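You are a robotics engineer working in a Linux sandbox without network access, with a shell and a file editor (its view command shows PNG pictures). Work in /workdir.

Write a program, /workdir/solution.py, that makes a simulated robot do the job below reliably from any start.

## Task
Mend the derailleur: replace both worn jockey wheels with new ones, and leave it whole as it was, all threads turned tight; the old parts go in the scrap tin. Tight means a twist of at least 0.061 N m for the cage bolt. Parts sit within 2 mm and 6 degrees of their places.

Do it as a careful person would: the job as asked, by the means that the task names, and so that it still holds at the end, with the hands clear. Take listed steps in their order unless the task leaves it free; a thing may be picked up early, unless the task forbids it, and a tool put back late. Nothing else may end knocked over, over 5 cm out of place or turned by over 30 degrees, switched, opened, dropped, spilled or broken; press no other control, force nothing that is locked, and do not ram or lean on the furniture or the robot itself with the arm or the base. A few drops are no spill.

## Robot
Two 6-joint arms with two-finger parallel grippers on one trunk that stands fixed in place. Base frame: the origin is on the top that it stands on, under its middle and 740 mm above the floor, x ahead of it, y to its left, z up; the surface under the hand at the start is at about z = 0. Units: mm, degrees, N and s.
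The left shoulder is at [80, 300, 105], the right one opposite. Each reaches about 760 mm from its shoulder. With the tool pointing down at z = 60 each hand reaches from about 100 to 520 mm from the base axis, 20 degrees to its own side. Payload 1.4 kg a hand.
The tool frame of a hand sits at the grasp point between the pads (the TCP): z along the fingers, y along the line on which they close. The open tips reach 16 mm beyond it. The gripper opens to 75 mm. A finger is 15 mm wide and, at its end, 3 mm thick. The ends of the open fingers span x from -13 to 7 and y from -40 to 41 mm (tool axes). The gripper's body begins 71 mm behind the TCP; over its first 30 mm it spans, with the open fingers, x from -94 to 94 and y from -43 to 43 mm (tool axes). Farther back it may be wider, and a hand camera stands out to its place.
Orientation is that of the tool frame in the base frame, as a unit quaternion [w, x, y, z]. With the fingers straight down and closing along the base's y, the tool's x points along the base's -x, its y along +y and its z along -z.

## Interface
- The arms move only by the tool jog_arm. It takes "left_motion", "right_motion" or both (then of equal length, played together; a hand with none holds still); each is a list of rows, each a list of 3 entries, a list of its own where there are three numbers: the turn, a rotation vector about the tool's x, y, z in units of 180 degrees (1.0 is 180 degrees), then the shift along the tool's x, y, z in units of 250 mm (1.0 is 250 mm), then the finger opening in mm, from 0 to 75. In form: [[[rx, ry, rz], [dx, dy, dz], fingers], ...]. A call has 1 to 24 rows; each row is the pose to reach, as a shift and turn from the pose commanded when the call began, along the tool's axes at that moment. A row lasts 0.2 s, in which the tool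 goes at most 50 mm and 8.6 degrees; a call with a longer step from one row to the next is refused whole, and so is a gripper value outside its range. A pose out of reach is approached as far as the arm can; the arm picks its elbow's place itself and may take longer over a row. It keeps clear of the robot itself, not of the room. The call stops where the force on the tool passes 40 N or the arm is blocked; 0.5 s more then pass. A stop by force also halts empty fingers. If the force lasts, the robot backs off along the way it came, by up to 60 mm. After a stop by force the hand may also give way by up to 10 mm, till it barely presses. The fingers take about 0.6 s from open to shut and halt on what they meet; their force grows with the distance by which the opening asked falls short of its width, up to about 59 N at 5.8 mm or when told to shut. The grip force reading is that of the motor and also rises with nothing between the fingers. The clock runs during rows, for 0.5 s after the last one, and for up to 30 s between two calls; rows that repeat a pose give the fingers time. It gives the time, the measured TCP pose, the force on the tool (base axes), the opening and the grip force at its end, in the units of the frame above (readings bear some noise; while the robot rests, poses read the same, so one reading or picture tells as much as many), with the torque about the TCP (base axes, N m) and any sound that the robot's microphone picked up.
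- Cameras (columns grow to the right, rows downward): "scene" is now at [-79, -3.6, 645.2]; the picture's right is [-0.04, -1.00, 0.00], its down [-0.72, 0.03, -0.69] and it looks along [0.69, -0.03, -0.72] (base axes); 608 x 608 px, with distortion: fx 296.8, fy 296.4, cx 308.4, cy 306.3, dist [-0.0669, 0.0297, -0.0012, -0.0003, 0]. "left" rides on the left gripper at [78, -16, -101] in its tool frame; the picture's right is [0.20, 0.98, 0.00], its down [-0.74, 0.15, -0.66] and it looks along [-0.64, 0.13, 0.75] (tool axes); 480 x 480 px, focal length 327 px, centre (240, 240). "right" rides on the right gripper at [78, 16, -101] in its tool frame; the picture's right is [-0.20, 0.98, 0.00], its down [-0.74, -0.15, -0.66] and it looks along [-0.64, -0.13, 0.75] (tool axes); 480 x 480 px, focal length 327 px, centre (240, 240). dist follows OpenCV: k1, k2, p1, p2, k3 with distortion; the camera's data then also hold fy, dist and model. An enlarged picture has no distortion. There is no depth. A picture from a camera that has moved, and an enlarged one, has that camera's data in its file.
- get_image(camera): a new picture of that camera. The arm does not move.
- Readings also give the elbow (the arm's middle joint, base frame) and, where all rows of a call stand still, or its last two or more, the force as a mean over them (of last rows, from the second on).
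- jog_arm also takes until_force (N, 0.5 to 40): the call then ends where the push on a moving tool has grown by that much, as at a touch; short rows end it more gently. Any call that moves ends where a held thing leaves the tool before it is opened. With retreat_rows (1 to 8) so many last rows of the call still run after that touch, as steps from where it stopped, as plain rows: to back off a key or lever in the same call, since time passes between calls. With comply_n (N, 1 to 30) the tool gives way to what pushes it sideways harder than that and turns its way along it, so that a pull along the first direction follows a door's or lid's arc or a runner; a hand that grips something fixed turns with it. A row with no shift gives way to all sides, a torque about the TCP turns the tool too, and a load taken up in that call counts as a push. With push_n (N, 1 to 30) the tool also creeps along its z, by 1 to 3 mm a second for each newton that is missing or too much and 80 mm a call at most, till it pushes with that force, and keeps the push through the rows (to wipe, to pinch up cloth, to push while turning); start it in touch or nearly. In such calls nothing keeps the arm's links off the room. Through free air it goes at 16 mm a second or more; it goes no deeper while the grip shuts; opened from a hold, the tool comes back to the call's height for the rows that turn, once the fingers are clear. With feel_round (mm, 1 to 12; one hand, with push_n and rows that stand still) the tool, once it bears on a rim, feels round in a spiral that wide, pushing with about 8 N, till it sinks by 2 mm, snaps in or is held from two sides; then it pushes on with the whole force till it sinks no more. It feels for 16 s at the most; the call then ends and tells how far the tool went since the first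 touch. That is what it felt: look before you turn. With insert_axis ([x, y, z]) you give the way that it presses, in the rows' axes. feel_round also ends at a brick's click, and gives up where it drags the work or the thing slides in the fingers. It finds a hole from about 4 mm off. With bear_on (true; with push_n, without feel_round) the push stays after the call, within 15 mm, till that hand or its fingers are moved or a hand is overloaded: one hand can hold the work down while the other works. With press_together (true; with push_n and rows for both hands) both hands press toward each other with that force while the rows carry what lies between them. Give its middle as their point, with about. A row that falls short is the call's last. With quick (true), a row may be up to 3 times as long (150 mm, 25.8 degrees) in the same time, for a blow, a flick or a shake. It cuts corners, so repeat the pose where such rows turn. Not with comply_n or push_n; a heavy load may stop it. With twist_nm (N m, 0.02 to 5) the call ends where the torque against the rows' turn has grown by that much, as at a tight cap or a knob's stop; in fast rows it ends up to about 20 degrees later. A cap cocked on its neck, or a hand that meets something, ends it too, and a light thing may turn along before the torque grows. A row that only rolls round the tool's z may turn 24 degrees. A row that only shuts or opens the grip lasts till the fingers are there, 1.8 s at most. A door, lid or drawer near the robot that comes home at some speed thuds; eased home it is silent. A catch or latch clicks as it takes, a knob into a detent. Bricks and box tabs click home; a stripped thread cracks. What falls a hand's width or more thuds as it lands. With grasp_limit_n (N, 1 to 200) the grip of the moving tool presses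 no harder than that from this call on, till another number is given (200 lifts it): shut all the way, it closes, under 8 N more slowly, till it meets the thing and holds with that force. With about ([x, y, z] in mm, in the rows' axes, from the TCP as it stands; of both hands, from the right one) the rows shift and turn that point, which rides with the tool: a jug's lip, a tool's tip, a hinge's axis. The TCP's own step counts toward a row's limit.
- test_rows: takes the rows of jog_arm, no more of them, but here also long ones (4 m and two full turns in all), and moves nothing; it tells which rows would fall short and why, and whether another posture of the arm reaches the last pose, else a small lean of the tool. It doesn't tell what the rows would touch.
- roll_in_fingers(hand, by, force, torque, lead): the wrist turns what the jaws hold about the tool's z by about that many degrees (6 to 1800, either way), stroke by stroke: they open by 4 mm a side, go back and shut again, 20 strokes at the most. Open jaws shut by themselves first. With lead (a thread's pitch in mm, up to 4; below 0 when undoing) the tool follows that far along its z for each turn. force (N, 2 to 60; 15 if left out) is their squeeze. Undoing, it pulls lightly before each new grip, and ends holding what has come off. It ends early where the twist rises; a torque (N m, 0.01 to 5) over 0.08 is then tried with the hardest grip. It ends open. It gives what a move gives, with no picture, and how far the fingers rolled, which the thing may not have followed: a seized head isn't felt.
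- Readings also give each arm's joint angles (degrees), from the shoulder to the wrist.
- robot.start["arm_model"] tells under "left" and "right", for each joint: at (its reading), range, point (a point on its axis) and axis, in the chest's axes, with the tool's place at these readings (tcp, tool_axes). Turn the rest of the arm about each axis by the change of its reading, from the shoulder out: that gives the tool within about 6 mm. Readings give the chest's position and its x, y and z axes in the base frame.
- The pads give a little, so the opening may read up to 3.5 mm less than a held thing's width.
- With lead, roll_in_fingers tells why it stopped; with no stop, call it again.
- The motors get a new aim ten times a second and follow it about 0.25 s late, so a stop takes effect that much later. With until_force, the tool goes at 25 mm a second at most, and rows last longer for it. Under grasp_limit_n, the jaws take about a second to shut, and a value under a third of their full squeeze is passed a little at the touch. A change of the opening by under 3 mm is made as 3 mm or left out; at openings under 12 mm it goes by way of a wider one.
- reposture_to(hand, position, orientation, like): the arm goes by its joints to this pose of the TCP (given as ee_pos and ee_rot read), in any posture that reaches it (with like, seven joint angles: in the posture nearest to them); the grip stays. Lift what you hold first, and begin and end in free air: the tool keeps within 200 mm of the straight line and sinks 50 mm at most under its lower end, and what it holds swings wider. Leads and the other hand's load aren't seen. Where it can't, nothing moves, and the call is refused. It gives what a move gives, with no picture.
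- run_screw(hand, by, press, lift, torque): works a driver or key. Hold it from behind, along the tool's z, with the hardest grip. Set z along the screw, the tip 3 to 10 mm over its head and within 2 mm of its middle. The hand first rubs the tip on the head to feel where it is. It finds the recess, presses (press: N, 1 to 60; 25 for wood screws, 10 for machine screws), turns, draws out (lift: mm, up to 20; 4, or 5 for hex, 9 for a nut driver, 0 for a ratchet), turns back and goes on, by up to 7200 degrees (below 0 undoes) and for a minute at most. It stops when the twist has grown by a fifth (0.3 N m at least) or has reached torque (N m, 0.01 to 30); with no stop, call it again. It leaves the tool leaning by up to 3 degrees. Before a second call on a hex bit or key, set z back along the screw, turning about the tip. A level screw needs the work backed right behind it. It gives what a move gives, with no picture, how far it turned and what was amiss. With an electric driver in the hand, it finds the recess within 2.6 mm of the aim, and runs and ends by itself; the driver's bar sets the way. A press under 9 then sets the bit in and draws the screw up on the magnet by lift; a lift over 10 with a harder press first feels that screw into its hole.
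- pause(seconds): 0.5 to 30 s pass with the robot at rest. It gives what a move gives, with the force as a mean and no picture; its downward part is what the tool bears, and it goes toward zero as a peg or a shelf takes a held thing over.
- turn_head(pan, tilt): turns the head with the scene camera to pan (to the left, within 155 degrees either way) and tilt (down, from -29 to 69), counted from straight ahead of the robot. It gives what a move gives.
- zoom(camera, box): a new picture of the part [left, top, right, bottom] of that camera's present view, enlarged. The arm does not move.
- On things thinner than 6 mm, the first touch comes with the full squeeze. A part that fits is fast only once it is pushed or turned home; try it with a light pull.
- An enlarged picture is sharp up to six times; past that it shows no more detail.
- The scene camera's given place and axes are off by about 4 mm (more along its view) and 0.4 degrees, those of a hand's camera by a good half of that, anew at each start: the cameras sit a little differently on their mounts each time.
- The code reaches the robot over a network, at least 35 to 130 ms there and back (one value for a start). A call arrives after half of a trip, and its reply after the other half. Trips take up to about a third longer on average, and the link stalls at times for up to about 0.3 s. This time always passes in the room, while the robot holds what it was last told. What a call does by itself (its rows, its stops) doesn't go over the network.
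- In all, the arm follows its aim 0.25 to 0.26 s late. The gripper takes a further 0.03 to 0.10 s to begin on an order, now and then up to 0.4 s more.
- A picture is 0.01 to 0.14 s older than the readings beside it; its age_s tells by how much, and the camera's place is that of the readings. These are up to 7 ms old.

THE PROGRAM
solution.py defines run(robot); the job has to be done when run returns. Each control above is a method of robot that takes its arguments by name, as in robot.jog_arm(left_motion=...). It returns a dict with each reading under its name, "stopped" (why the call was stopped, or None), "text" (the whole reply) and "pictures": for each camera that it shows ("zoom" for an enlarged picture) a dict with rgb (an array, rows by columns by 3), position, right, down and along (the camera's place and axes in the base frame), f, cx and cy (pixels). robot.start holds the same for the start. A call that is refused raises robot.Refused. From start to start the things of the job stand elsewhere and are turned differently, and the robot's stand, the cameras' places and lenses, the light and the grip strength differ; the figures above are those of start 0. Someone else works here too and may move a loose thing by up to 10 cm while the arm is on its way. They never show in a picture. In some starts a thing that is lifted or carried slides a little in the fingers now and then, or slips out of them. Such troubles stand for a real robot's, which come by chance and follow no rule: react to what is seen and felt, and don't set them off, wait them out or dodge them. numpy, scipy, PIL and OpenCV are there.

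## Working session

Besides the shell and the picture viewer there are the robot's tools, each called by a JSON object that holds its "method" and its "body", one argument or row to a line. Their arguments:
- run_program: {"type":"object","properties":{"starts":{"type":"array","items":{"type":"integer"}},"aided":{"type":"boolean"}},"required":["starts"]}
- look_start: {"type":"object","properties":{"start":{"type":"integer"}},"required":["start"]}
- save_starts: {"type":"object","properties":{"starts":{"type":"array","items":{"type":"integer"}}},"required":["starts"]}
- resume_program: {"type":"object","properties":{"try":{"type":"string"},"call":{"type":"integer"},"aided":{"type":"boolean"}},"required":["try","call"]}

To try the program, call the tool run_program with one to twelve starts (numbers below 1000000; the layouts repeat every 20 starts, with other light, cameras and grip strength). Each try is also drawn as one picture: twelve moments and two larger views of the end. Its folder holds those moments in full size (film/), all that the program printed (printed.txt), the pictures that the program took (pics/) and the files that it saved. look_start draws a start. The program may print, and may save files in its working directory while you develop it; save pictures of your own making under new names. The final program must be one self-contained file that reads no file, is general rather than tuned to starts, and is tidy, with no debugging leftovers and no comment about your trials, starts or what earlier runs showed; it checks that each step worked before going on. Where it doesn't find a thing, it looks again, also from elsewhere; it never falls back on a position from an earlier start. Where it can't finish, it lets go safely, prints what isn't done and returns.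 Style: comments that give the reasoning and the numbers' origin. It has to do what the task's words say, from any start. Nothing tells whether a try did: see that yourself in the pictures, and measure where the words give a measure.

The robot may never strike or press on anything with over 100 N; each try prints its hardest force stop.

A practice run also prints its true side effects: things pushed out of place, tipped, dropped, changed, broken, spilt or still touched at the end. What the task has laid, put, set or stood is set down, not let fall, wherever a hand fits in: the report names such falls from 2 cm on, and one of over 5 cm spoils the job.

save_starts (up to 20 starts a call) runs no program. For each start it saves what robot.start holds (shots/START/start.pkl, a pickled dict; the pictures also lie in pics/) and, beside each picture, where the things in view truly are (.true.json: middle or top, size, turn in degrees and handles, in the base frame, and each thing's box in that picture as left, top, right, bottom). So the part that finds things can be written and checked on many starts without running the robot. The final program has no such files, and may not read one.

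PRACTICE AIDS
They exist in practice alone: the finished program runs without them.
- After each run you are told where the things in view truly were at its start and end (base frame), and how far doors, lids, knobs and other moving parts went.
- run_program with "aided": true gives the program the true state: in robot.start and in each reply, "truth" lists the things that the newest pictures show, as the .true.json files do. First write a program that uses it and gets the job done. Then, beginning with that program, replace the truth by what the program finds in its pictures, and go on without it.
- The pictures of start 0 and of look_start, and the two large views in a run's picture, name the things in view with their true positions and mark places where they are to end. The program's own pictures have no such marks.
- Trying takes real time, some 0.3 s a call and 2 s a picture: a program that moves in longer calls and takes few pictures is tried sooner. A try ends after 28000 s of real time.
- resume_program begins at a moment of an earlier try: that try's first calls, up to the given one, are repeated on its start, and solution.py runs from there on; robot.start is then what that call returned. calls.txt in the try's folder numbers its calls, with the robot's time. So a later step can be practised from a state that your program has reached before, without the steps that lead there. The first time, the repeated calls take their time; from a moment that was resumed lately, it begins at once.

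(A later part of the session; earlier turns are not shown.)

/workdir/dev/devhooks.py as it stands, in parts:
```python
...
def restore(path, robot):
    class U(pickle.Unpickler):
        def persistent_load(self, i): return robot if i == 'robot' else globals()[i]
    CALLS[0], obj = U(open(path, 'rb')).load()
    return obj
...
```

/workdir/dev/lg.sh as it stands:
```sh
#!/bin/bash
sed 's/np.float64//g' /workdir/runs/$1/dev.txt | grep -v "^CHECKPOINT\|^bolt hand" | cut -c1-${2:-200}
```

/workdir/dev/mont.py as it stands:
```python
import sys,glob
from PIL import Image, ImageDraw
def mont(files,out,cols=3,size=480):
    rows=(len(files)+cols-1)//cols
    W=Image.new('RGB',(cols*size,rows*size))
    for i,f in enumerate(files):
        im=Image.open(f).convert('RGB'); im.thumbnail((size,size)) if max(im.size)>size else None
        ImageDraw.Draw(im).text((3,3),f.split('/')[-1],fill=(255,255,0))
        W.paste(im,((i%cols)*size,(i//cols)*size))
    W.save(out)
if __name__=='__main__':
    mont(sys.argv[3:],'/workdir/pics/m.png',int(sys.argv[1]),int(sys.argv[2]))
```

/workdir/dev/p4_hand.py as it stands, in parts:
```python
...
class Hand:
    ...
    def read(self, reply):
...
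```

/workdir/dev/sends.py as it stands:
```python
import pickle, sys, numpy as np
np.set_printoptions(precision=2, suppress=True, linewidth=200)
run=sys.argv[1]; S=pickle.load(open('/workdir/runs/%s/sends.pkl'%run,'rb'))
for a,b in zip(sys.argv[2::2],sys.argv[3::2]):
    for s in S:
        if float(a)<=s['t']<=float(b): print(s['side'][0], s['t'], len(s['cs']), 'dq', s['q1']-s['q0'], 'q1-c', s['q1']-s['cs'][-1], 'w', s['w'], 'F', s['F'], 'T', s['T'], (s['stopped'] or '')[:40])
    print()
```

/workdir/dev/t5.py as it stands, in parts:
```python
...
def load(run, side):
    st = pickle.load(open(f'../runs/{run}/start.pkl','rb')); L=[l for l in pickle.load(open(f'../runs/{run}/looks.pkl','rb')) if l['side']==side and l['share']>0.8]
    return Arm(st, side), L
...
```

```bash
cd /workdir/dev; cat > t31.py <<'EOF'
import pickle, glob, numpy as np
np.set_printoptions(precision=1, suppress=True, linewidth=200)
for f in sorted(glob.glob('/workdir/runs/02[2-9]*/sends.pkl')):
    S = pickle.load(open(f,'rb'))
    for side in ('left','right'):
        r = [(s['cs'][-1], s['q1'], s['t'], s['stopped']) for s in S if s['side']==side and s['cs'][-1][3] > 80]
        if r:
            print(f, side, len(r))
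            r.sort(key=lambda a: -a[0][3])
            for c,q,t,st in r[:: max(1,len(r)//8)]: print('   t %.0f cmd'%t, c, 'read', q, st or '')
EOF
python3 t31.py; python3 - <<'EOF'
import pickle
s=pickle.load(open('/workdir/shots/0/start.pkl','rb'))
print(s['arm_model']['right'])
EOF
```

```text
/workdir/runs/023_start0/sends.pkl left 2
   t 18 cmd [ 61.   33.1  62.4  80.8  90.7 -50.1] read [ 60.8  33.5  61.3  81.4  90.8 -49.7] 
   t 8 cmd [-11.1 -13.9 113.4  80.6  90.  -11.1] read [-10.9 -13.9 113.3  80.7  90.  -11.2] 
/workdir/runs/023_start0/sends.pkl right 2
   t 4 cmd [-11.1 -13.9 113.4  80.6  90.  -11.1] read [-10.9 -14.  113.7  80.3  90.3 -10.9] 
   t 813 cmd [63.5 52.  43.4 80.5 89.7  0.6] read [63.6 51.6 43.9 80.5 89.5  0.4] 
/workdir/runs/029_start0/sends.pkl left 2
   t 18 cmd [ 61.1  32.9  62.6  80.6  90.8 -50. ] read [ 60.9  33.2  61.9  81.   90.9 -49.8] 
   t 8 cmd [-11.1 -13.9 113.4  80.6  90.  -11.1] read [-10.8 -14.1 113.3  80.6  90.2 -10.8] 
/workdir/runs/029_start0/sends.pkl right 4
   t 532 cmd [64.  50.6 36.6 86.6 89.7  1.7] read [64.  49.9 37.3 86.2 90.1  1.7] 
   t 553 cmd [63.7 50.9 35.9 86.6 90.3  1.5] read [63.7 52.1 34.6 86.7 90.6  1.4] 
   t 534 cmd [64.1 52.1 40.9 83.  89.8  1.8] read [64.2 51.7 41.2 82.7 89.9  1.8] 
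   t 5 cmd [-11.1 -13.9 113.4  80.6  90.  -11.1] read [-10.8 -14.1 113.7  80.2  90.2 -11.1] 
/workdir/runs/029_start12/sends.pkl left 7
   t 27 cmd [ 61.3  41.5  49.3  86.6  88.1 -49.1] read [ 61.2  41.7  49.2  86.7  88.3 -48.9] 
   t 23 cmd [58.6 40.6 51.6 86.6 90.  -0. ] read [58.4 40.5 51.6 86.3 89.8  0.1] 
   t 33 cmd [-14.2 -12.9 112.6  82.3  88.3 -15.5] read [-14.  -13.4 113.3  82.   88.3 -16. ] 
   t 34 cmd [-13.9 -13.5 113.1  81.9  88.1 -15.8] read [-13.9 -13.3 113.2  82.   88.1 -16. ] 
   t 7 cmd [-11.1 -14.  113.4  80.5  90.  -11.1] read [-10.6 -14.  113.6  80.2  90.2 -10.9] 
   t 12 cmd [-11.1 -14.  113.4  80.5  90.  -11.1] read [-11.3 -14.  113.5  80.4  89.8 -11.4] 
   t 17 cmd [-11.1 -14.  113.4  80.5  90.  -11.1] read [-11.2 -13.9 113.4  80.6  90.  -11.1] 
/workdir/runs/029_start12/sends.pkl right 15
   t 681 cmd [60.9 60.4 29.5 86.6 88.5 49.2] read [60.8 61.9 27.7 83.7 88.5 49.3] 
   t 662 cmd [60.7 58.2 30.6 86.6 88.5 48.8] read [60.7 58.2 30.6 84.1 88.4 49.1] 
   t 660 cmd [60.6 54.1 31.6 86.6 88.2 48.7] read [60.7 53.4 33.5 84.3 88.3 48.7] 
   t 684 cmd [60.7 57.3 24.9 86.5 88.1 49.1] read [60.6 57.9 22.7 83.2 88.3 49.1] 
   t 674 cmd [60.7 60.  30.3 86.3 88.2 49.1] read [60.7 60.3 30.2 84.  88.3 49.2] 
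   t 672 cmd [60.8 60.3 30.4 86.2 88.3 49.1] read [60.7 60.  30.3 83.5 88.2 49.1] 
   t 669 cmd [60.9 60.2 30.6 86.1 88.6 49. ] read [60.7 60.1 30.8 83.8 88.5 49. ] 
   t 665 cmd [60.9 60.2 30.6 86.1 88.6 49. ] read [60.8 60.1 31.  84.  88.6 49.1] 
   t 671 cmd [60.7 60.1 30.8 85.9 88.1 49. ] read [60.8 60.7 30.4 84.2 88.3 49.1] 
   t 667 cmd [60.8 60.1 31.  85.8 88.3 49.1] read [60.7 61.2 29.3 84.  88.4 49. ] 
   t 678 cmd [60.9 59.  35.2 82.6 88.6 49. ] read [60.9 59.2 35.  82.6 88.5 49.2] 
   t 676 cmd [60.9 59.  35.3 82.6 88.6 49. ] read [60.9 59.3 34.7 82.9 88.5 49.2] 
   t 16 cmd [-11.1 -13.9 113.4  80.5  90.  -11.1] read [-11.4 -14.2 113.4  80.5  90.1 -11.2] 
   t 4 cmd [-11.1 -13.9 113.4  80.5  90.  -11.1] read [-10.7 -14.3 113.3  80.7  90.3 -10.7] 
   t 11 cmd [-11.1 -13.9 113.4  80.5  90.  -11.1] read [-11.2 -13.6 113.4  80.7  90.  -11.1] 
/workdir/runs/029_start14/sends.pkl left 1
   t 9 cmd [-11.1 -13.9 113.4  80.6  90.  -11.1] read [-10.8 -13.8 113.3  80.6  90.1 -10.9] 
/workdir/runs/029_start14/sends.pkl right 14
   t 83 cmd [-11.  -13.6 112.5  82.   90.9 -13.3] read [-10.9 -13.6 112.5  82.   90.9 -13.4] 
   t 101 cmd [-11.  -13.8 112.5  82.   90.7 -13.5] read [-11.1 -13.7 112.5  82.   90.7 -13.5] 
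   t 96 cmd [-11.  -13.7 112.5  82.   90.7 -13.5] read [-10.8 -13.8 112.6  81.8  90.7 -13.8] 
   t 99 cmd [-11.  -13.7 112.5  82.   90.7 -13.5] read [-10.9 -13.7 112.6  81.9  90.6 -13.7] 
   t 81 cmd [-11.1 -13.7 112.5  82.   90.8 -13.5] read [-11.  -13.6 112.5  82.   90.9 -13.3] 
   t 79 cmd [-11.2 -13.7 112.5  81.9  90.7 -13.5] read [-11.  -13.6 112.5  82.   90.9 -13.3] 
   t 45 cmd [-11.1 -13.8 112.5  81.9  90.8 -13.4] read [-10.8 -13.2 112.5  81.8  91.  -13.4] 
   t 47 cmd [-11.  -13.7 112.5  81.9  90.8 -13.4] read [-10.7 -13.2 112.5  81.8  91.  -13.3] 
   t 62 cmd [-11.  -13.8 112.5  81.9  90.7 -13.5] read [-10.8 -13.2 112.1  81.8  90.8 -13.5] 
   t 64 cmd [-11.  -13.7 112.4  81.9  90.7 -13.5] read [-10.6 -13.6 112.1  81.8  90.9 -13.3] 
   t 100 cmd [-10.9 -13.7 112.6  81.9  90.6 -13.7] read [-10.8 -13.8 112.6  81.8  90.6 -13.7] 
   t 66 cmd [-10.6 -13.6 112.1  81.8  90.9 -13.3] read [-10.5 -13.5 112.   81.9  90.9 -13.2] 
   t 48 cmd [-10.7 -13.3 112.5  81.8  91.  -13.3] read [-10.5 -13.3 112.5  81.7  91.1 -13.3] 
   t 6 cmd [-11.1 -13.9 113.3  80.6  90.  -11.1] read [-11.3 -13.8 113.   80.7  90.2 -10.9] 
/workdir/runs/029_start6/sends.pkl left 6
   t 479 cmd [67.2 48.  40.2 86.5 90.6 -1.4] read [67.1 48.  40.1 86.7 90.6 -1.1] 
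   t 502 cmd [67.3 48.9 40.4 86.5 90.6 -1.3] read [67.3 48.6 40.7 86.7 90.5 -1.3] 
   t 289 cmd [65.6 40.4 54.7 81.7 90.5 -1.3] read [65.3 40.2 54.8 81.3 90.4 -1.4] 
   t 391 cmd [65.9 40.8 54.9 81.4 90.9 -1.3] read [66.  40.8 54.5 81.5 90.8 -1.5] 
   t 481 cmd [67.2 48.2 46.6 81.3 90.6 -1.3] read [67.3 47.9 47.  80.9 90.5 -1.3] 
   t 8 cmd [-11.1 -14.  113.4  80.6  90.  -11.1] read [-10.6 -13.9 113.   80.9  90.3 -10.8] 
/workdir/runs/029_start6/sends.pkl right 17
   t 514 cmd [ 59.4  45.5  48.7  87.   91.  -31.4] read [ 59.   44.9  48.7  86.9  91.2 -31. ] 
   t 516 cmd [ 59.   45.   49.1  86.6  91.3 -31.1] read [ 58.8  45.1  48.2  87.   91.2 -31. ] 
   t 517 cmd [ 59.   44.6  52.   84.2  91.3 -31.1] read [ 58.9  45.   51.3  84.7  91.4 -31. ] 
   t 520 cmd [ 58.8  44.5  53.3  82.9  91.4 -30.7] read [ 59.   44.6  53.1  83.2  91.6 -30.6] 
   t 133 cmd [ -8.3 -10.6 110.5  82.1  92.2 -12.1] read [ -7.9 -10.9 111.4  81.3  92.3 -12.6] 
   t 562 cmd [ 55.9  36.6  63.2  81.3  91.4 -27.5] read [ 56.   36.4  63.5  80.8  91.4 -27.6] 
   t 522 cmd [ 58.8  44.3  55.2  81.2  91.4 -30.7] read [ 59.   44.3  55.6  81.   91.7 -30.7] 
   t 525 cmd [ 59.1  44.   55.8  80.9  91.9 -30.7] read [ 59.2  44.2  55.6  80.9  92.1 -30.6] 
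   t 5 cmd [-11.1 -13.9 113.4  80.6  90.  -11.1] read [-11.  -14.1 113.4  80.6  90.1 -11.3] 
{'at': [0.47, 26.25, 0.0, 73.48, 81.6, 89.67, 0.44], 'range': [[-148.0, 173.0], [-88.0, 118.0], [0.0, 0.0], [2.0, 175.0], [-88.0, 88.0], [2.0, 178.0], [-118.0, 118.0]], 'point': [[60.0, -300.0, -40.9], [80.0, -299.8, 0.0], [80.0, -299.8, 0.0], [196.7, -298.8, 236.8], [448.3, -296.8, 254.6], [486.1, -296.5, 179.7], [445.8, -296.6, 145.3]], 'axis': [[0.0, 0.0, 1.0], [-0.0083, 1.0, 0.0], [0.0, 0.0, 0.0], [-0.0083, 1.0, 0.0], [-0.0083, 1.0, 0.0], [-0.9997, -0.0083, 0.023], [-0.0231, 0.0057, -0.9997]], 'slides': [False, False, False, False, False, False, False], 'tcp': [398.8, -295.9, 15.4], 'tool_axes': [[-0.9997, -0.0006, 0.0231], [-0.0004, 1.0, 0.0057], [-0.0231, 0.0057, -0.9997]]}
```

```bash
cd /workdir/dev; cat > t32.py <<'EOF'
import glob
src=''.join(open('/workdir/dev/'+f).read() for f in 'p1_geo.py p2_model.py p3_vis.py p4_hand.py p5_bench.py p6_job.py p7_job.py devhooks.py'.split())
exec(compile(src,'sol','exec'))
for run in ('029_start0','029_start6','029_start12','029_start14'):
    f=sorted(glob.glob('/workdir/runs/%s/ck_*.pkl'%run), key=lambda s:int(s.split('_')[-1][:-4]))[-1]
    job=restore(f,None)
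    for h in job.hands: print(run,f[-9:],h.side,h.state[:6],h.state[6:9],np.degrees(h.state[9:12]),h.state[12:15],np.degrees(h.state[15:]), np.sqrt(np.diag(h.spread))[:6])
EOF
python3 t32.py; python3 sends.py 029_start12 655 690
```

```text
029_start0 ck_11.pkl right [-0.6   0.23  0.84  2.49 -1.87 -1.46] [-2.12  9.17  0.91] [ 1.05  1.49 -0.61] [-0.22 -0.29 -0.04] [-0.18  0.09  0.06] [0.66 0.18 0.21 0.19 0.1  0.21]
029_start0 ck_11.pkl left [-1.26  1.03 -0.39  4.73 -2.13  3.93] [-2.96  4.59  0.97] [ 0.35  1.64 -0.05] [-0.39 -0.82  0.05] [ 0.14 -0.23  0.14] [0.64 0.45 0.7  0.45 0.38 0.3 ]
029_start6 /ck_6.pkl right [-0.7   0.69 -0.55 -0.73 -2.22 -0.94] [6.7  0.16 0.29] [0.33 1.1  0.09] [-0.05  0.07  0.02] [-0.2  -0.2  -0.02] [0.66 0.34 0.41 0.39 0.37 0.32]
029_start6 /ck_6.pkl left [-1.56  1.78 -0.9   2.88 -1.37  1.21] [-3.64 -7.21 -2.27] [-0.06  1.09 -0.26] [ 0.17 -0.24 -0.17] [ 0.04 -0.23  0.04] [0.65 0.28 0.4  0.32 0.22 0.27]
029_start12 ck_14.pkl right [ 0.46  0.17  0.21  3.02  0.65 -0.94] [-17.55   6.16   1.12] [ 0.23  0.63 -0.4 ] [-0.42 -0.06  0.09] [-0.17 -0.16  0.01] [0.64 0.14 0.17 0.17 0.11 0.21]
029_start12 ck_14.pkl left [ 0.84  0.2  -0.   -1.41  1.91  2.73] [-0.73  7.01  0.07] [-0.1   0.18 -0.05] [ 0.03 -0.15 -0.  ] [ 0.03 -0.12  0.02] [0.91 1.17 2.02 1.26 0.68 0.92]
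029_start14 /ck_1.pkl right [ 0.24 -1.13  1.54 -0.92 -0.51  2.72] [-5.59 -1.26  0.17] [ 0.03  0.16 -0.2 ] [0.04 0.22 0.01] [-0.   -0.13 -0.03] [0.92 1.   1.18 0.9  0.62 0.79]
029_start14 /ck_1.pkl left [-0.06  0.06  1.14  0.62  1.11 -2.13] [-4.93  2.81  0.08] [-0.51 -0.    0.06] [ 0.08 -0.09  0.01] [-0.03 -0.3   0.03] [0.9  1.06 1.58 1.08 0.68 0.88]
r 656.3 6 dq [-0.06  0.06 -1.1   1.18  0.04 -0.09] q1-c [-0.06  0.18  0.23 -0.27  0.04 -0.09] w 62.4 F [1.5 1.7 1.5] T [-0.01, 0.0, 0.02] 
r 660.2 15 dq [ 14.08  32.49 -53.48  15.16  -0.63  53.97] q1-c [ 0.07 -0.7   1.88 -2.22  0.1  -0.04] w 62.4 F [5.3 8.2 2.1] T [-0.02, 0.03, 0.04] 
r 662.3 7 dq [ 0.07  4.86 -2.88 -0.23  0.08  0.4 ] q1-c [ 0.02 -0.03 -0.05 -2.48 -0.08  0.23] w 62.4 F [4.2 5.8 1. ] T [0.17, -0.12, -0.03] 
r 665.4 8 dq [-0.02  1.69  0.58 -0.12 -0.03 -0.15] q1-c [-0.11 -0.11  0.43 -2.07  0.01  0.12] w 62.4 F [-3.4 -7.3 -2.3] T [0.2, -0.12, -0.03] 
r 666.9 4 dq [-0.08  1.1  -1.72  0.02 -0.15 -0.08] q1-c [-0.08  1.1  -1.72 -1.79  0.13 -0.08] w 62.4 F [3.3 6.4 0.6] T [0.16, -0.09, 0.0] 
r 669.3 8 dq [ 0.01 -1.04  1.51 -0.24  0.07  0.01] q1-c [-0.16 -0.05  0.22 -2.29 -0.06  0.05] w 62.4 F [-4.5 -5.9 -1.7] T [0.25, -0.11, -0.03] 
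r 670.8 4 dq [ 0.04  0.61 -0.42  0.42 -0.21  0.05] q1-c [ 0.04  0.61 -0.42 -1.75  0.19  0.05] w 62.4 F [-2.4 -3.1 -2.1] T [0.2, -0.12, -0.02] 
r 672.2 4 dq [-0.07 -0.73 -0.1  -0.66 -0.07  0.06] q1-c [-0.07 -0.29 -0.11 -2.69 -0.07  0.06] w 62.4 F [ 0.3  2.2 -0.1] T [0.18, -0.09, 0.0] 
r 673.6 4 dq [ 0.03  0.26 -0.08  0.49  0.05  0.02] q1-c [ 0.03  0.26 -0.08 -2.29  0.05  0.02] w 62.4 F [1.1 2.9 1.2] T [0.17, -0.11, -0.04] 
r 675.9 8 dq [ 0.14 -0.98  4.56 -1.16  0.19 -0.01] q1-c [-0.03  0.34 -0.54  0.3  -0.11  0.14] w 62.4 F [-3.5 -4.6 -1.5] T [0.02, -0.01, -0.04] 
r 677.8 2 dq [-0.   -0.14  0.22 -0.25  0.03 -0.  ] q1-c [-0.03  0.16 -0.26  0.01 -0.08  0.13] w 46.2 F [2.2 5.  2.6] T [-0.07, -0.01, 0.0] 
r 681.2 9 dq [-0.1   2.6  -7.    0.99 -0.02  0.08] q1-c [-0.1   1.47 -1.81 -2.89 -0.02  0.08] w 46.2 F [-2.5 -3.4 -2.6] T [0.38, -0.2, 0.0] 
r 683.9 9 dq [-0.19 -4.04 -4.94 -0.56 -0.25 -0.17] q1-c [-0.02  0.57 -2.2  -3.33  0.14 -0.01] w 46.2 F [0.8 0.5 0.4] T [0.34, -0.25, -0.04] 
r 687.9 16 dq [-14.33 -37.59  64.4  -13.28   0.79 -53.93] q1-c [ 0.21 -0.04  0.19  0.34  0.25  0.42] w 46.2 F [-1.6 -3.2 -2. ] T [0.07, 0.0, 0.01] 
r 689.9 7 dq [-0.2   0.29  2.63 -3.35 -0.05 -0.45] q1-c [-0.01 -0.08 -0.18  0.34  0.18 -0.07] w 46.2 F [-3.4 -2.7 -2.2] T [0.0, -0.06, -0.03] 
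```

```bash
cd /workdir/dev; python3 mont.py 3 500 /workdir/shots/{0,6,12,13,14,18}/pics/000_scene.png; ./lg.sh 029_start12 170 | grep -v "^stroke\|   hop" | tail -75
```

```text
choose right new wheel [0.33 4.86] right [-39.86 -35.79  50.  ] ((57.828788241024654), (82.41208257134758))
  fit 41 post 0 88 1.0 [-39.18 -37.23  56.  ] yaw -0.0 tilt 0.0 moved [ 0.68 -1.44  0.  ] [ 0. -0. -0.]
choose right new wheel [0.33 5.69] right [-39.18 -37.23  50.  ] ((57.828788241024654), (82.09338633686144))
  fit 42 tin from hand 0 0.0 [  44.47 -216.73    9.  ] yaw -0.1 tilt 0.0 moved [0. 0. 0.] [0. 0. 0.]
  fit 43 right new wheel 219 0.91 [-69.87 145.12  24.82] yaw -8.3 tilt 0.3 moved [ 0.13  0.12 -0.18] [ 0.19 -0.2  -8.26]
  fit 44 right new wheel 180 0.86 [-69.3  145.01  24.86] yaw -7.9 tilt 0.5 moved [ 0.57 -0.11  0.04] [ 0.12 -0.18  0.33]
holds right new wheel [-0.84 -0.11  9.96] r t 622.5 tip [-69.82 144.34  19.82] yaw 57.8 tilt 0.3 w 47.4 grip 32.3 F [-1.8 -1.5  0.2] T [0.02, 0.04, -0.01]  
  fit 45 held right new wheel 197 0.87 [-40.04 -37.28  65.45] yaw 16.6 tilt 0.2 moved [-0.03 -0.04  0.14] [-0.05  0.03  0.02]
  home right new wheel [-0.18  0.37  1.62]
  fit 46 right new wheel 223 0.9 [-39.37 -37.01  50.09] yaw 16.2 tilt 0.2 moved [-0.   -0.16  0.09] [ 0.02 -0.17 -0.2 ]
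DONE right new wheel [-39.37 -37.01  50.09] t 644.7 calls 341 [([296.0, -142.0, 50.0], -66.0, 0), ([265.0, 125.0, 25.0], -90.0, 0)]
STEP 9 fitting the left new wheel [341, 644.7]
choose left new wheel [0.4  0.33] right [-39.76  36.59  50.  ] ((13.385551367073703), (53.127110318412235))
  fit 47 post 1 87 0.99 [-39.47  34.85  56.  ] yaw 0.0 tilt 0.0 moved [ 0.28 -1.74  0.  ] [ 0. -0.  0.]
choose left new wheel [0.43 0.33] right [-39.47  34.85  50.  ] ((13.385551367073703), (52.871140356262146))
  fit 48 tin from hand 0 0.0 [  44.47 -216.73    9.  ] yaw -0.1 tilt 0.0 moved [0. 0. 0.] [0. 0. 0.]
  fit 49 left new wheel 239 0.92 [-70.06 230.32  25.46] yaw -8.1 tilt 0.5 moved [-0.06  0.32  0.46] [ 0.13 -0.46 -8.1 ]
  fit 50 left new wheel 199 0.88 [-68.76 231.15  24.92] yaw -9.5 tilt 0.1 moved [ 1.3   0.83 -0.55] [ 0.02  0.46 -1.38]
holds left new wheel [-0.06  0.    9.75] r t 677.8 tip [-68.82 231.13  19.67] yaw 13.3 tilt 0.0 w 46.2 grip 32.0 F [2.2 5.  2.6] T [-0.07, -0.01, 0.0]  
  fit 51 held left new wheel 199 0.86 [-41.09  36.28  66.1 ] yaw 30.5 tilt 0.3 moved [ 0.27  0.22 -0.45] [ 0.11 -0.08  0.02]
  home left new wheel [-0.18  0.98 -0.05]
  fit 52 left new wheel 220 0.91 [-39.95  36.14  49.75] yaw 30.1 tilt 0.3 moved [-0.3   0.31 -0.25] [-0.01 -0.28 -0.12]
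DONE left new wheel [-39.95  36.14  49.75] t 714.5 calls 388 [([295.0, -141.0, 50.0], -66.0, 0), ([295.0, -69.0, 50.0], -52.0, 0)]
STEP 10 putting the cage plate back [388, 714.5]
choose cage plate [  inf  1.36 96.5    inf] right [-39.33  -1.19  58.  ] (89.16745525318476, 90.23102919575797)
  fit 53 post 0 75 0.85 [-39.87 -36.7   56.  ] yaw 0.0 tilt 0.0 moved [-0.69  0.53 -0.  ] [-0.  0.  0.]
  fit 54 post 1 88 1.0 [-39.55  35.5   56.  ] yaw 0.0 tilt 0.0 moved [-0.08  0.65  0.  ] [ 0. -0.  0.]
choose cage plate [  inf  1.36 96.31   inf] right [-39.71  -0.6   58.  ] (89.16745525318476, 89.75077365946129)
  fit 55 tin from hand 51 0.94 [  44.56 -217.69    9.01] yaw 0.1 tilt 0.0 moved [ 0.09 -0.96  0.01] [-0.    0.01  0.19]
  fit 56 cage plate 150 0.69 [ -84.97 -215.69   23.98] yaw -0.3 tilt 0.7 moved [ 0.17 -1.01  0.  ] [0.09 0.04 0.49]
  fit 57 cage plate 79 0.69 [ -84.95 -214.07   23.81] yaw 0.1 tilt 0.5 moved [ 0.02  1.62 -0.17] [0.54 0.12 0.46]
holds cage plate [-0.45  0.1  11.22] r t 739.5 tip [ -84.83 -214.52   20.03] yaw 89.8 tilt 0.4 w 15.0 grip 32.3 F [1.4 0.9 0. ] T [0.0, 0.0, 0.0]  
  look 66 right t 752.0 fit 157 0.86 tip [-39.01  -2.75  62.91] surprise [ 1.35 -2.33 -0.03] yaw 89.0 tilt 0.8 chi 21
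  fit 58 held cage plate 80 0.69 [-39.14  -1.94  65.96] yaw -0.5 tilt 0.6 moved [ 0.03  0.37 -0.72] [0.65 0.12 0.18]
  look 67 right t 754.3 fit 169 0.84 tip [-41.43   1.49  60.33] surprise [-1.42  2.35  0.25] yaw 89.7 tilt 0.9 chi 22
  home cage plate [-0.34  0.17  0.22]
  fit 59 cage plate 151 0.74 [-39.63  -0.26  57.89] yaw -0.8 tilt 0.6 moved [ 0.42  0.18 -0.11] [ 0.43  0.48 -0.52]
DONE cage plate [-39.63  -0.26  57.89] t 769.7 calls 429 [([295.0, -105.0, 56.0], -91.0, 0)]
  fit 60 hole 0 80 0.87 [-39.87  -0.08  58.  ] yaw -0.8 tilt 0.0 moved [-0.24  0.18  0.  ] [ 0.  0. -0.]
  fit 61 hole 1 82 0.89 [-40.3   -0.26  58.  ] yaw -0.8 tilt 0.0 moved [-0.67  0.   -0.  ] [-0. -0.  0.]
  fit 62 hole 0 81 0.84 [-39.86  -0.44  58.  ] yaw -0.8 tilt 0.0 moved [-0.23 -0.18 -0.  ] [ 0. -0. -0.]
  fit 63 hole 1 82 0.9 [-40.12  -0.28  58.  ] yaw -0.8 tilt 0.0 moved [-0.49 -0.02  0.  ] [ 0. -0. -0.]
plate heights [-0.27 -0.08] [-40.39 -36.07 -39.78  35.74] [-40.38 -36.44 -39.61  35.72] [-39.87 -36.7  -39.55  35.5 ]
STEP 11 starting the right cage bolt [442, 790.7]
  fit 64 tin from hand 51 0.88 [  42.37 -212.77    8.9 ] yaw 0.1 tilt 0.0 moved [-2.11  3.95 -0.1 ] [0.01 0.02 0.18]
holds right cage bolt [ 1.76  0.   26.99] r t 806.7 tip [ -93.5  -128.81   31.01] yaw 17.3 tilt 0.4 w 6.0 grip 53.7 F [0.2 0.4 1.1] T [-0.01, 0.02, -0.02] stopped in row 
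  fit 65 held right cage bolt 26 1.0 [ -97.81 -129.04   29.29] yaw -105.0 tilt 0.5 moved [-0.1   0.45 -0.23] [-0. -0.  0.]
  fit 66 hole 0 62 0.86 [-39.5   -0.74  58.  ] yaw -0.8 tilt 0.0 moved [ 0.13 -0.49 -0.  ] [ 0. -0.  0.]
  fit 67 held right cage bolt 24 1.0 [-40.84 -35.43  71.45] yaw -0.2 tilt 0.3 moved [-0.31  1.67  0.44] [-0.  0.  0.]
  home right cage bolt [ 0.61  0.39 -0.8 ]
  fit 68 hole 0 33 0.72 [-40.15  -0.45  58.  ] yaw -0.8 tilt 0.0 moved [-0.52 -0.19  0.  ] [0. 0. 0.]
  fit 69 hole 0 14 0.44 [-40.02  -0.73  58.  ] yaw -0.8 tilt 0.0 moved [-0.39 -0.47 -0.  ] [ 0. -0. -0.]
STEP 12 starting the left cage bolt [486, 887.0]
  fit 70 tin from hand 49 0.88 [  39.43 -214.49    8.88] yaw 0.2 tilt 0.0 moved [-5.05  2.23 -0.12] [0.   0.01 0.32]
holds left cage bolt [ 0.48  0.   24.48] r t 903.5 tip [ -94.63 -101.31   28.48] yaw 24.6 tilt 0.2 w 6.6 grip 54.1 F [ 0.  -0.6  0.3] T [0.06, -0.02, 0.02]  stops so far:
  fit 71 held left cage bolt 22 1.0 [ -95.55 -100.06   31.65] yaw -108.1 tilt 0.1 moved [-0.1  -0.01 -0.01] [-0. -0. -0.]
  fit 72 hole 1 60 0.82 [-41.12  -0.14  58.  ] yaw -0.8 tilt 0.0 moved [-1.49  0.11 -0.  ] [-0. -0.  0.]
  fit 73 held left cage bolt 21 0.95 [-38.93  36.96  69.48] yaw -0.1 tilt 0.2 moved [0.   0.   0.01] [-0. -0. -0.]
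  home left cage bolt [ 0.26 -0.21  0.97]
  fit 74 hole 1 27 0.79 [-40.    -0.58  58.  ] yaw -0.8 tilt 0.0 moved [-0.37 -0.33  0.  ] [0. 0. 0.]
  fit 75 hole 1 35 0.92 [-40.42  -0.6   58.  ] yaw -0.8 tilt 0.0 moved [-0.79 -0.35  0.  ] [0. 0. 0.]
STEP 13 tightening the left cage bolt [549, 1009.9]
  fit 76 hole 1 43 0.8 [-40.24  -0.28  58.  ] yaw -0.8 tilt 0.0 moved [-0.61 -0.03  0.  ] [ 0.  0. -0.]
  fit 77 hole 1 35 0.9 [-40.15  -0.68  58.  ] yaw -0.8 tilt 0.0 moved [-0.52 -0.43  0.  ] [ 0.  0. -0.]
  fit 78 hole 1 32 0.84 [-40.45   0.27  58.  ] yaw -0.8 tilt 0.0 moved [-0.81  0.53  0.  ] [0. 0. 0.]
tight [-0.01  0.    0.09  0.06  0.03  0.06  0.03  0.03  0.02  0.06] [0.03 0.04 0.07 0.07 0.12 0.11]
DONE left cage bolt [-39.93  36.27  50.  ] t 1112.3 calls 590 [([296.0, -68.0, 57.0], 78.0, 0), ([294.0, -140.0, 59.0], 90.0, 0)]
STEP 14 tightening the right cage bolt [590, 1112.3]
  fit 79 hole 0 29 0.83 [-40.66   1.03  58.  ] yaw -0.8 tilt 0.0 moved [-1.03  1.29 -0.  ] [ 0. -0. -0.]
  look 92 right t 1138.8 fit 249 0.84 tip [-42.91 -33.96  60.26] surprise [-1.25  2.03  0.28] yaw 122.7 tilt 0.2 chi 20
  fit 80 hole 0 25 0.83 [-40.54   0.93  58.  ] yaw -0.8 tilt 0.0 moved [-0.91  1.19 -0.  ] [ 0. -0. -0.]
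  fit 81 hole 0 18 0.72 [-40.6    0.12  58.  ] yaw -0.8 tilt 0.0 moved [-0.97  0.38 -0.  ] [ 0. -0. -0.]
  fit 82 hole 0 19 0.79 [-40.45   0.7   58.  ] yaw -0.8 tilt 0.0 moved [-0.82  0.95  0.  ] [-0. -0. -0.]
tight [0.09 0.03 0.03 0.03 0.09 0.1  0.05 0.08 0.06 0.04] [0.02 0.11 0.1  0.11 0.07 0.14 0.15]
DONE right cage bolt [-40.97 -35.3   50.  ] t 1218.5 calls 631 [([295.0, -68.0, 57.0], 79.0, 0), ([294.0, -140.0, 57.0], -124.0, 0)]
```

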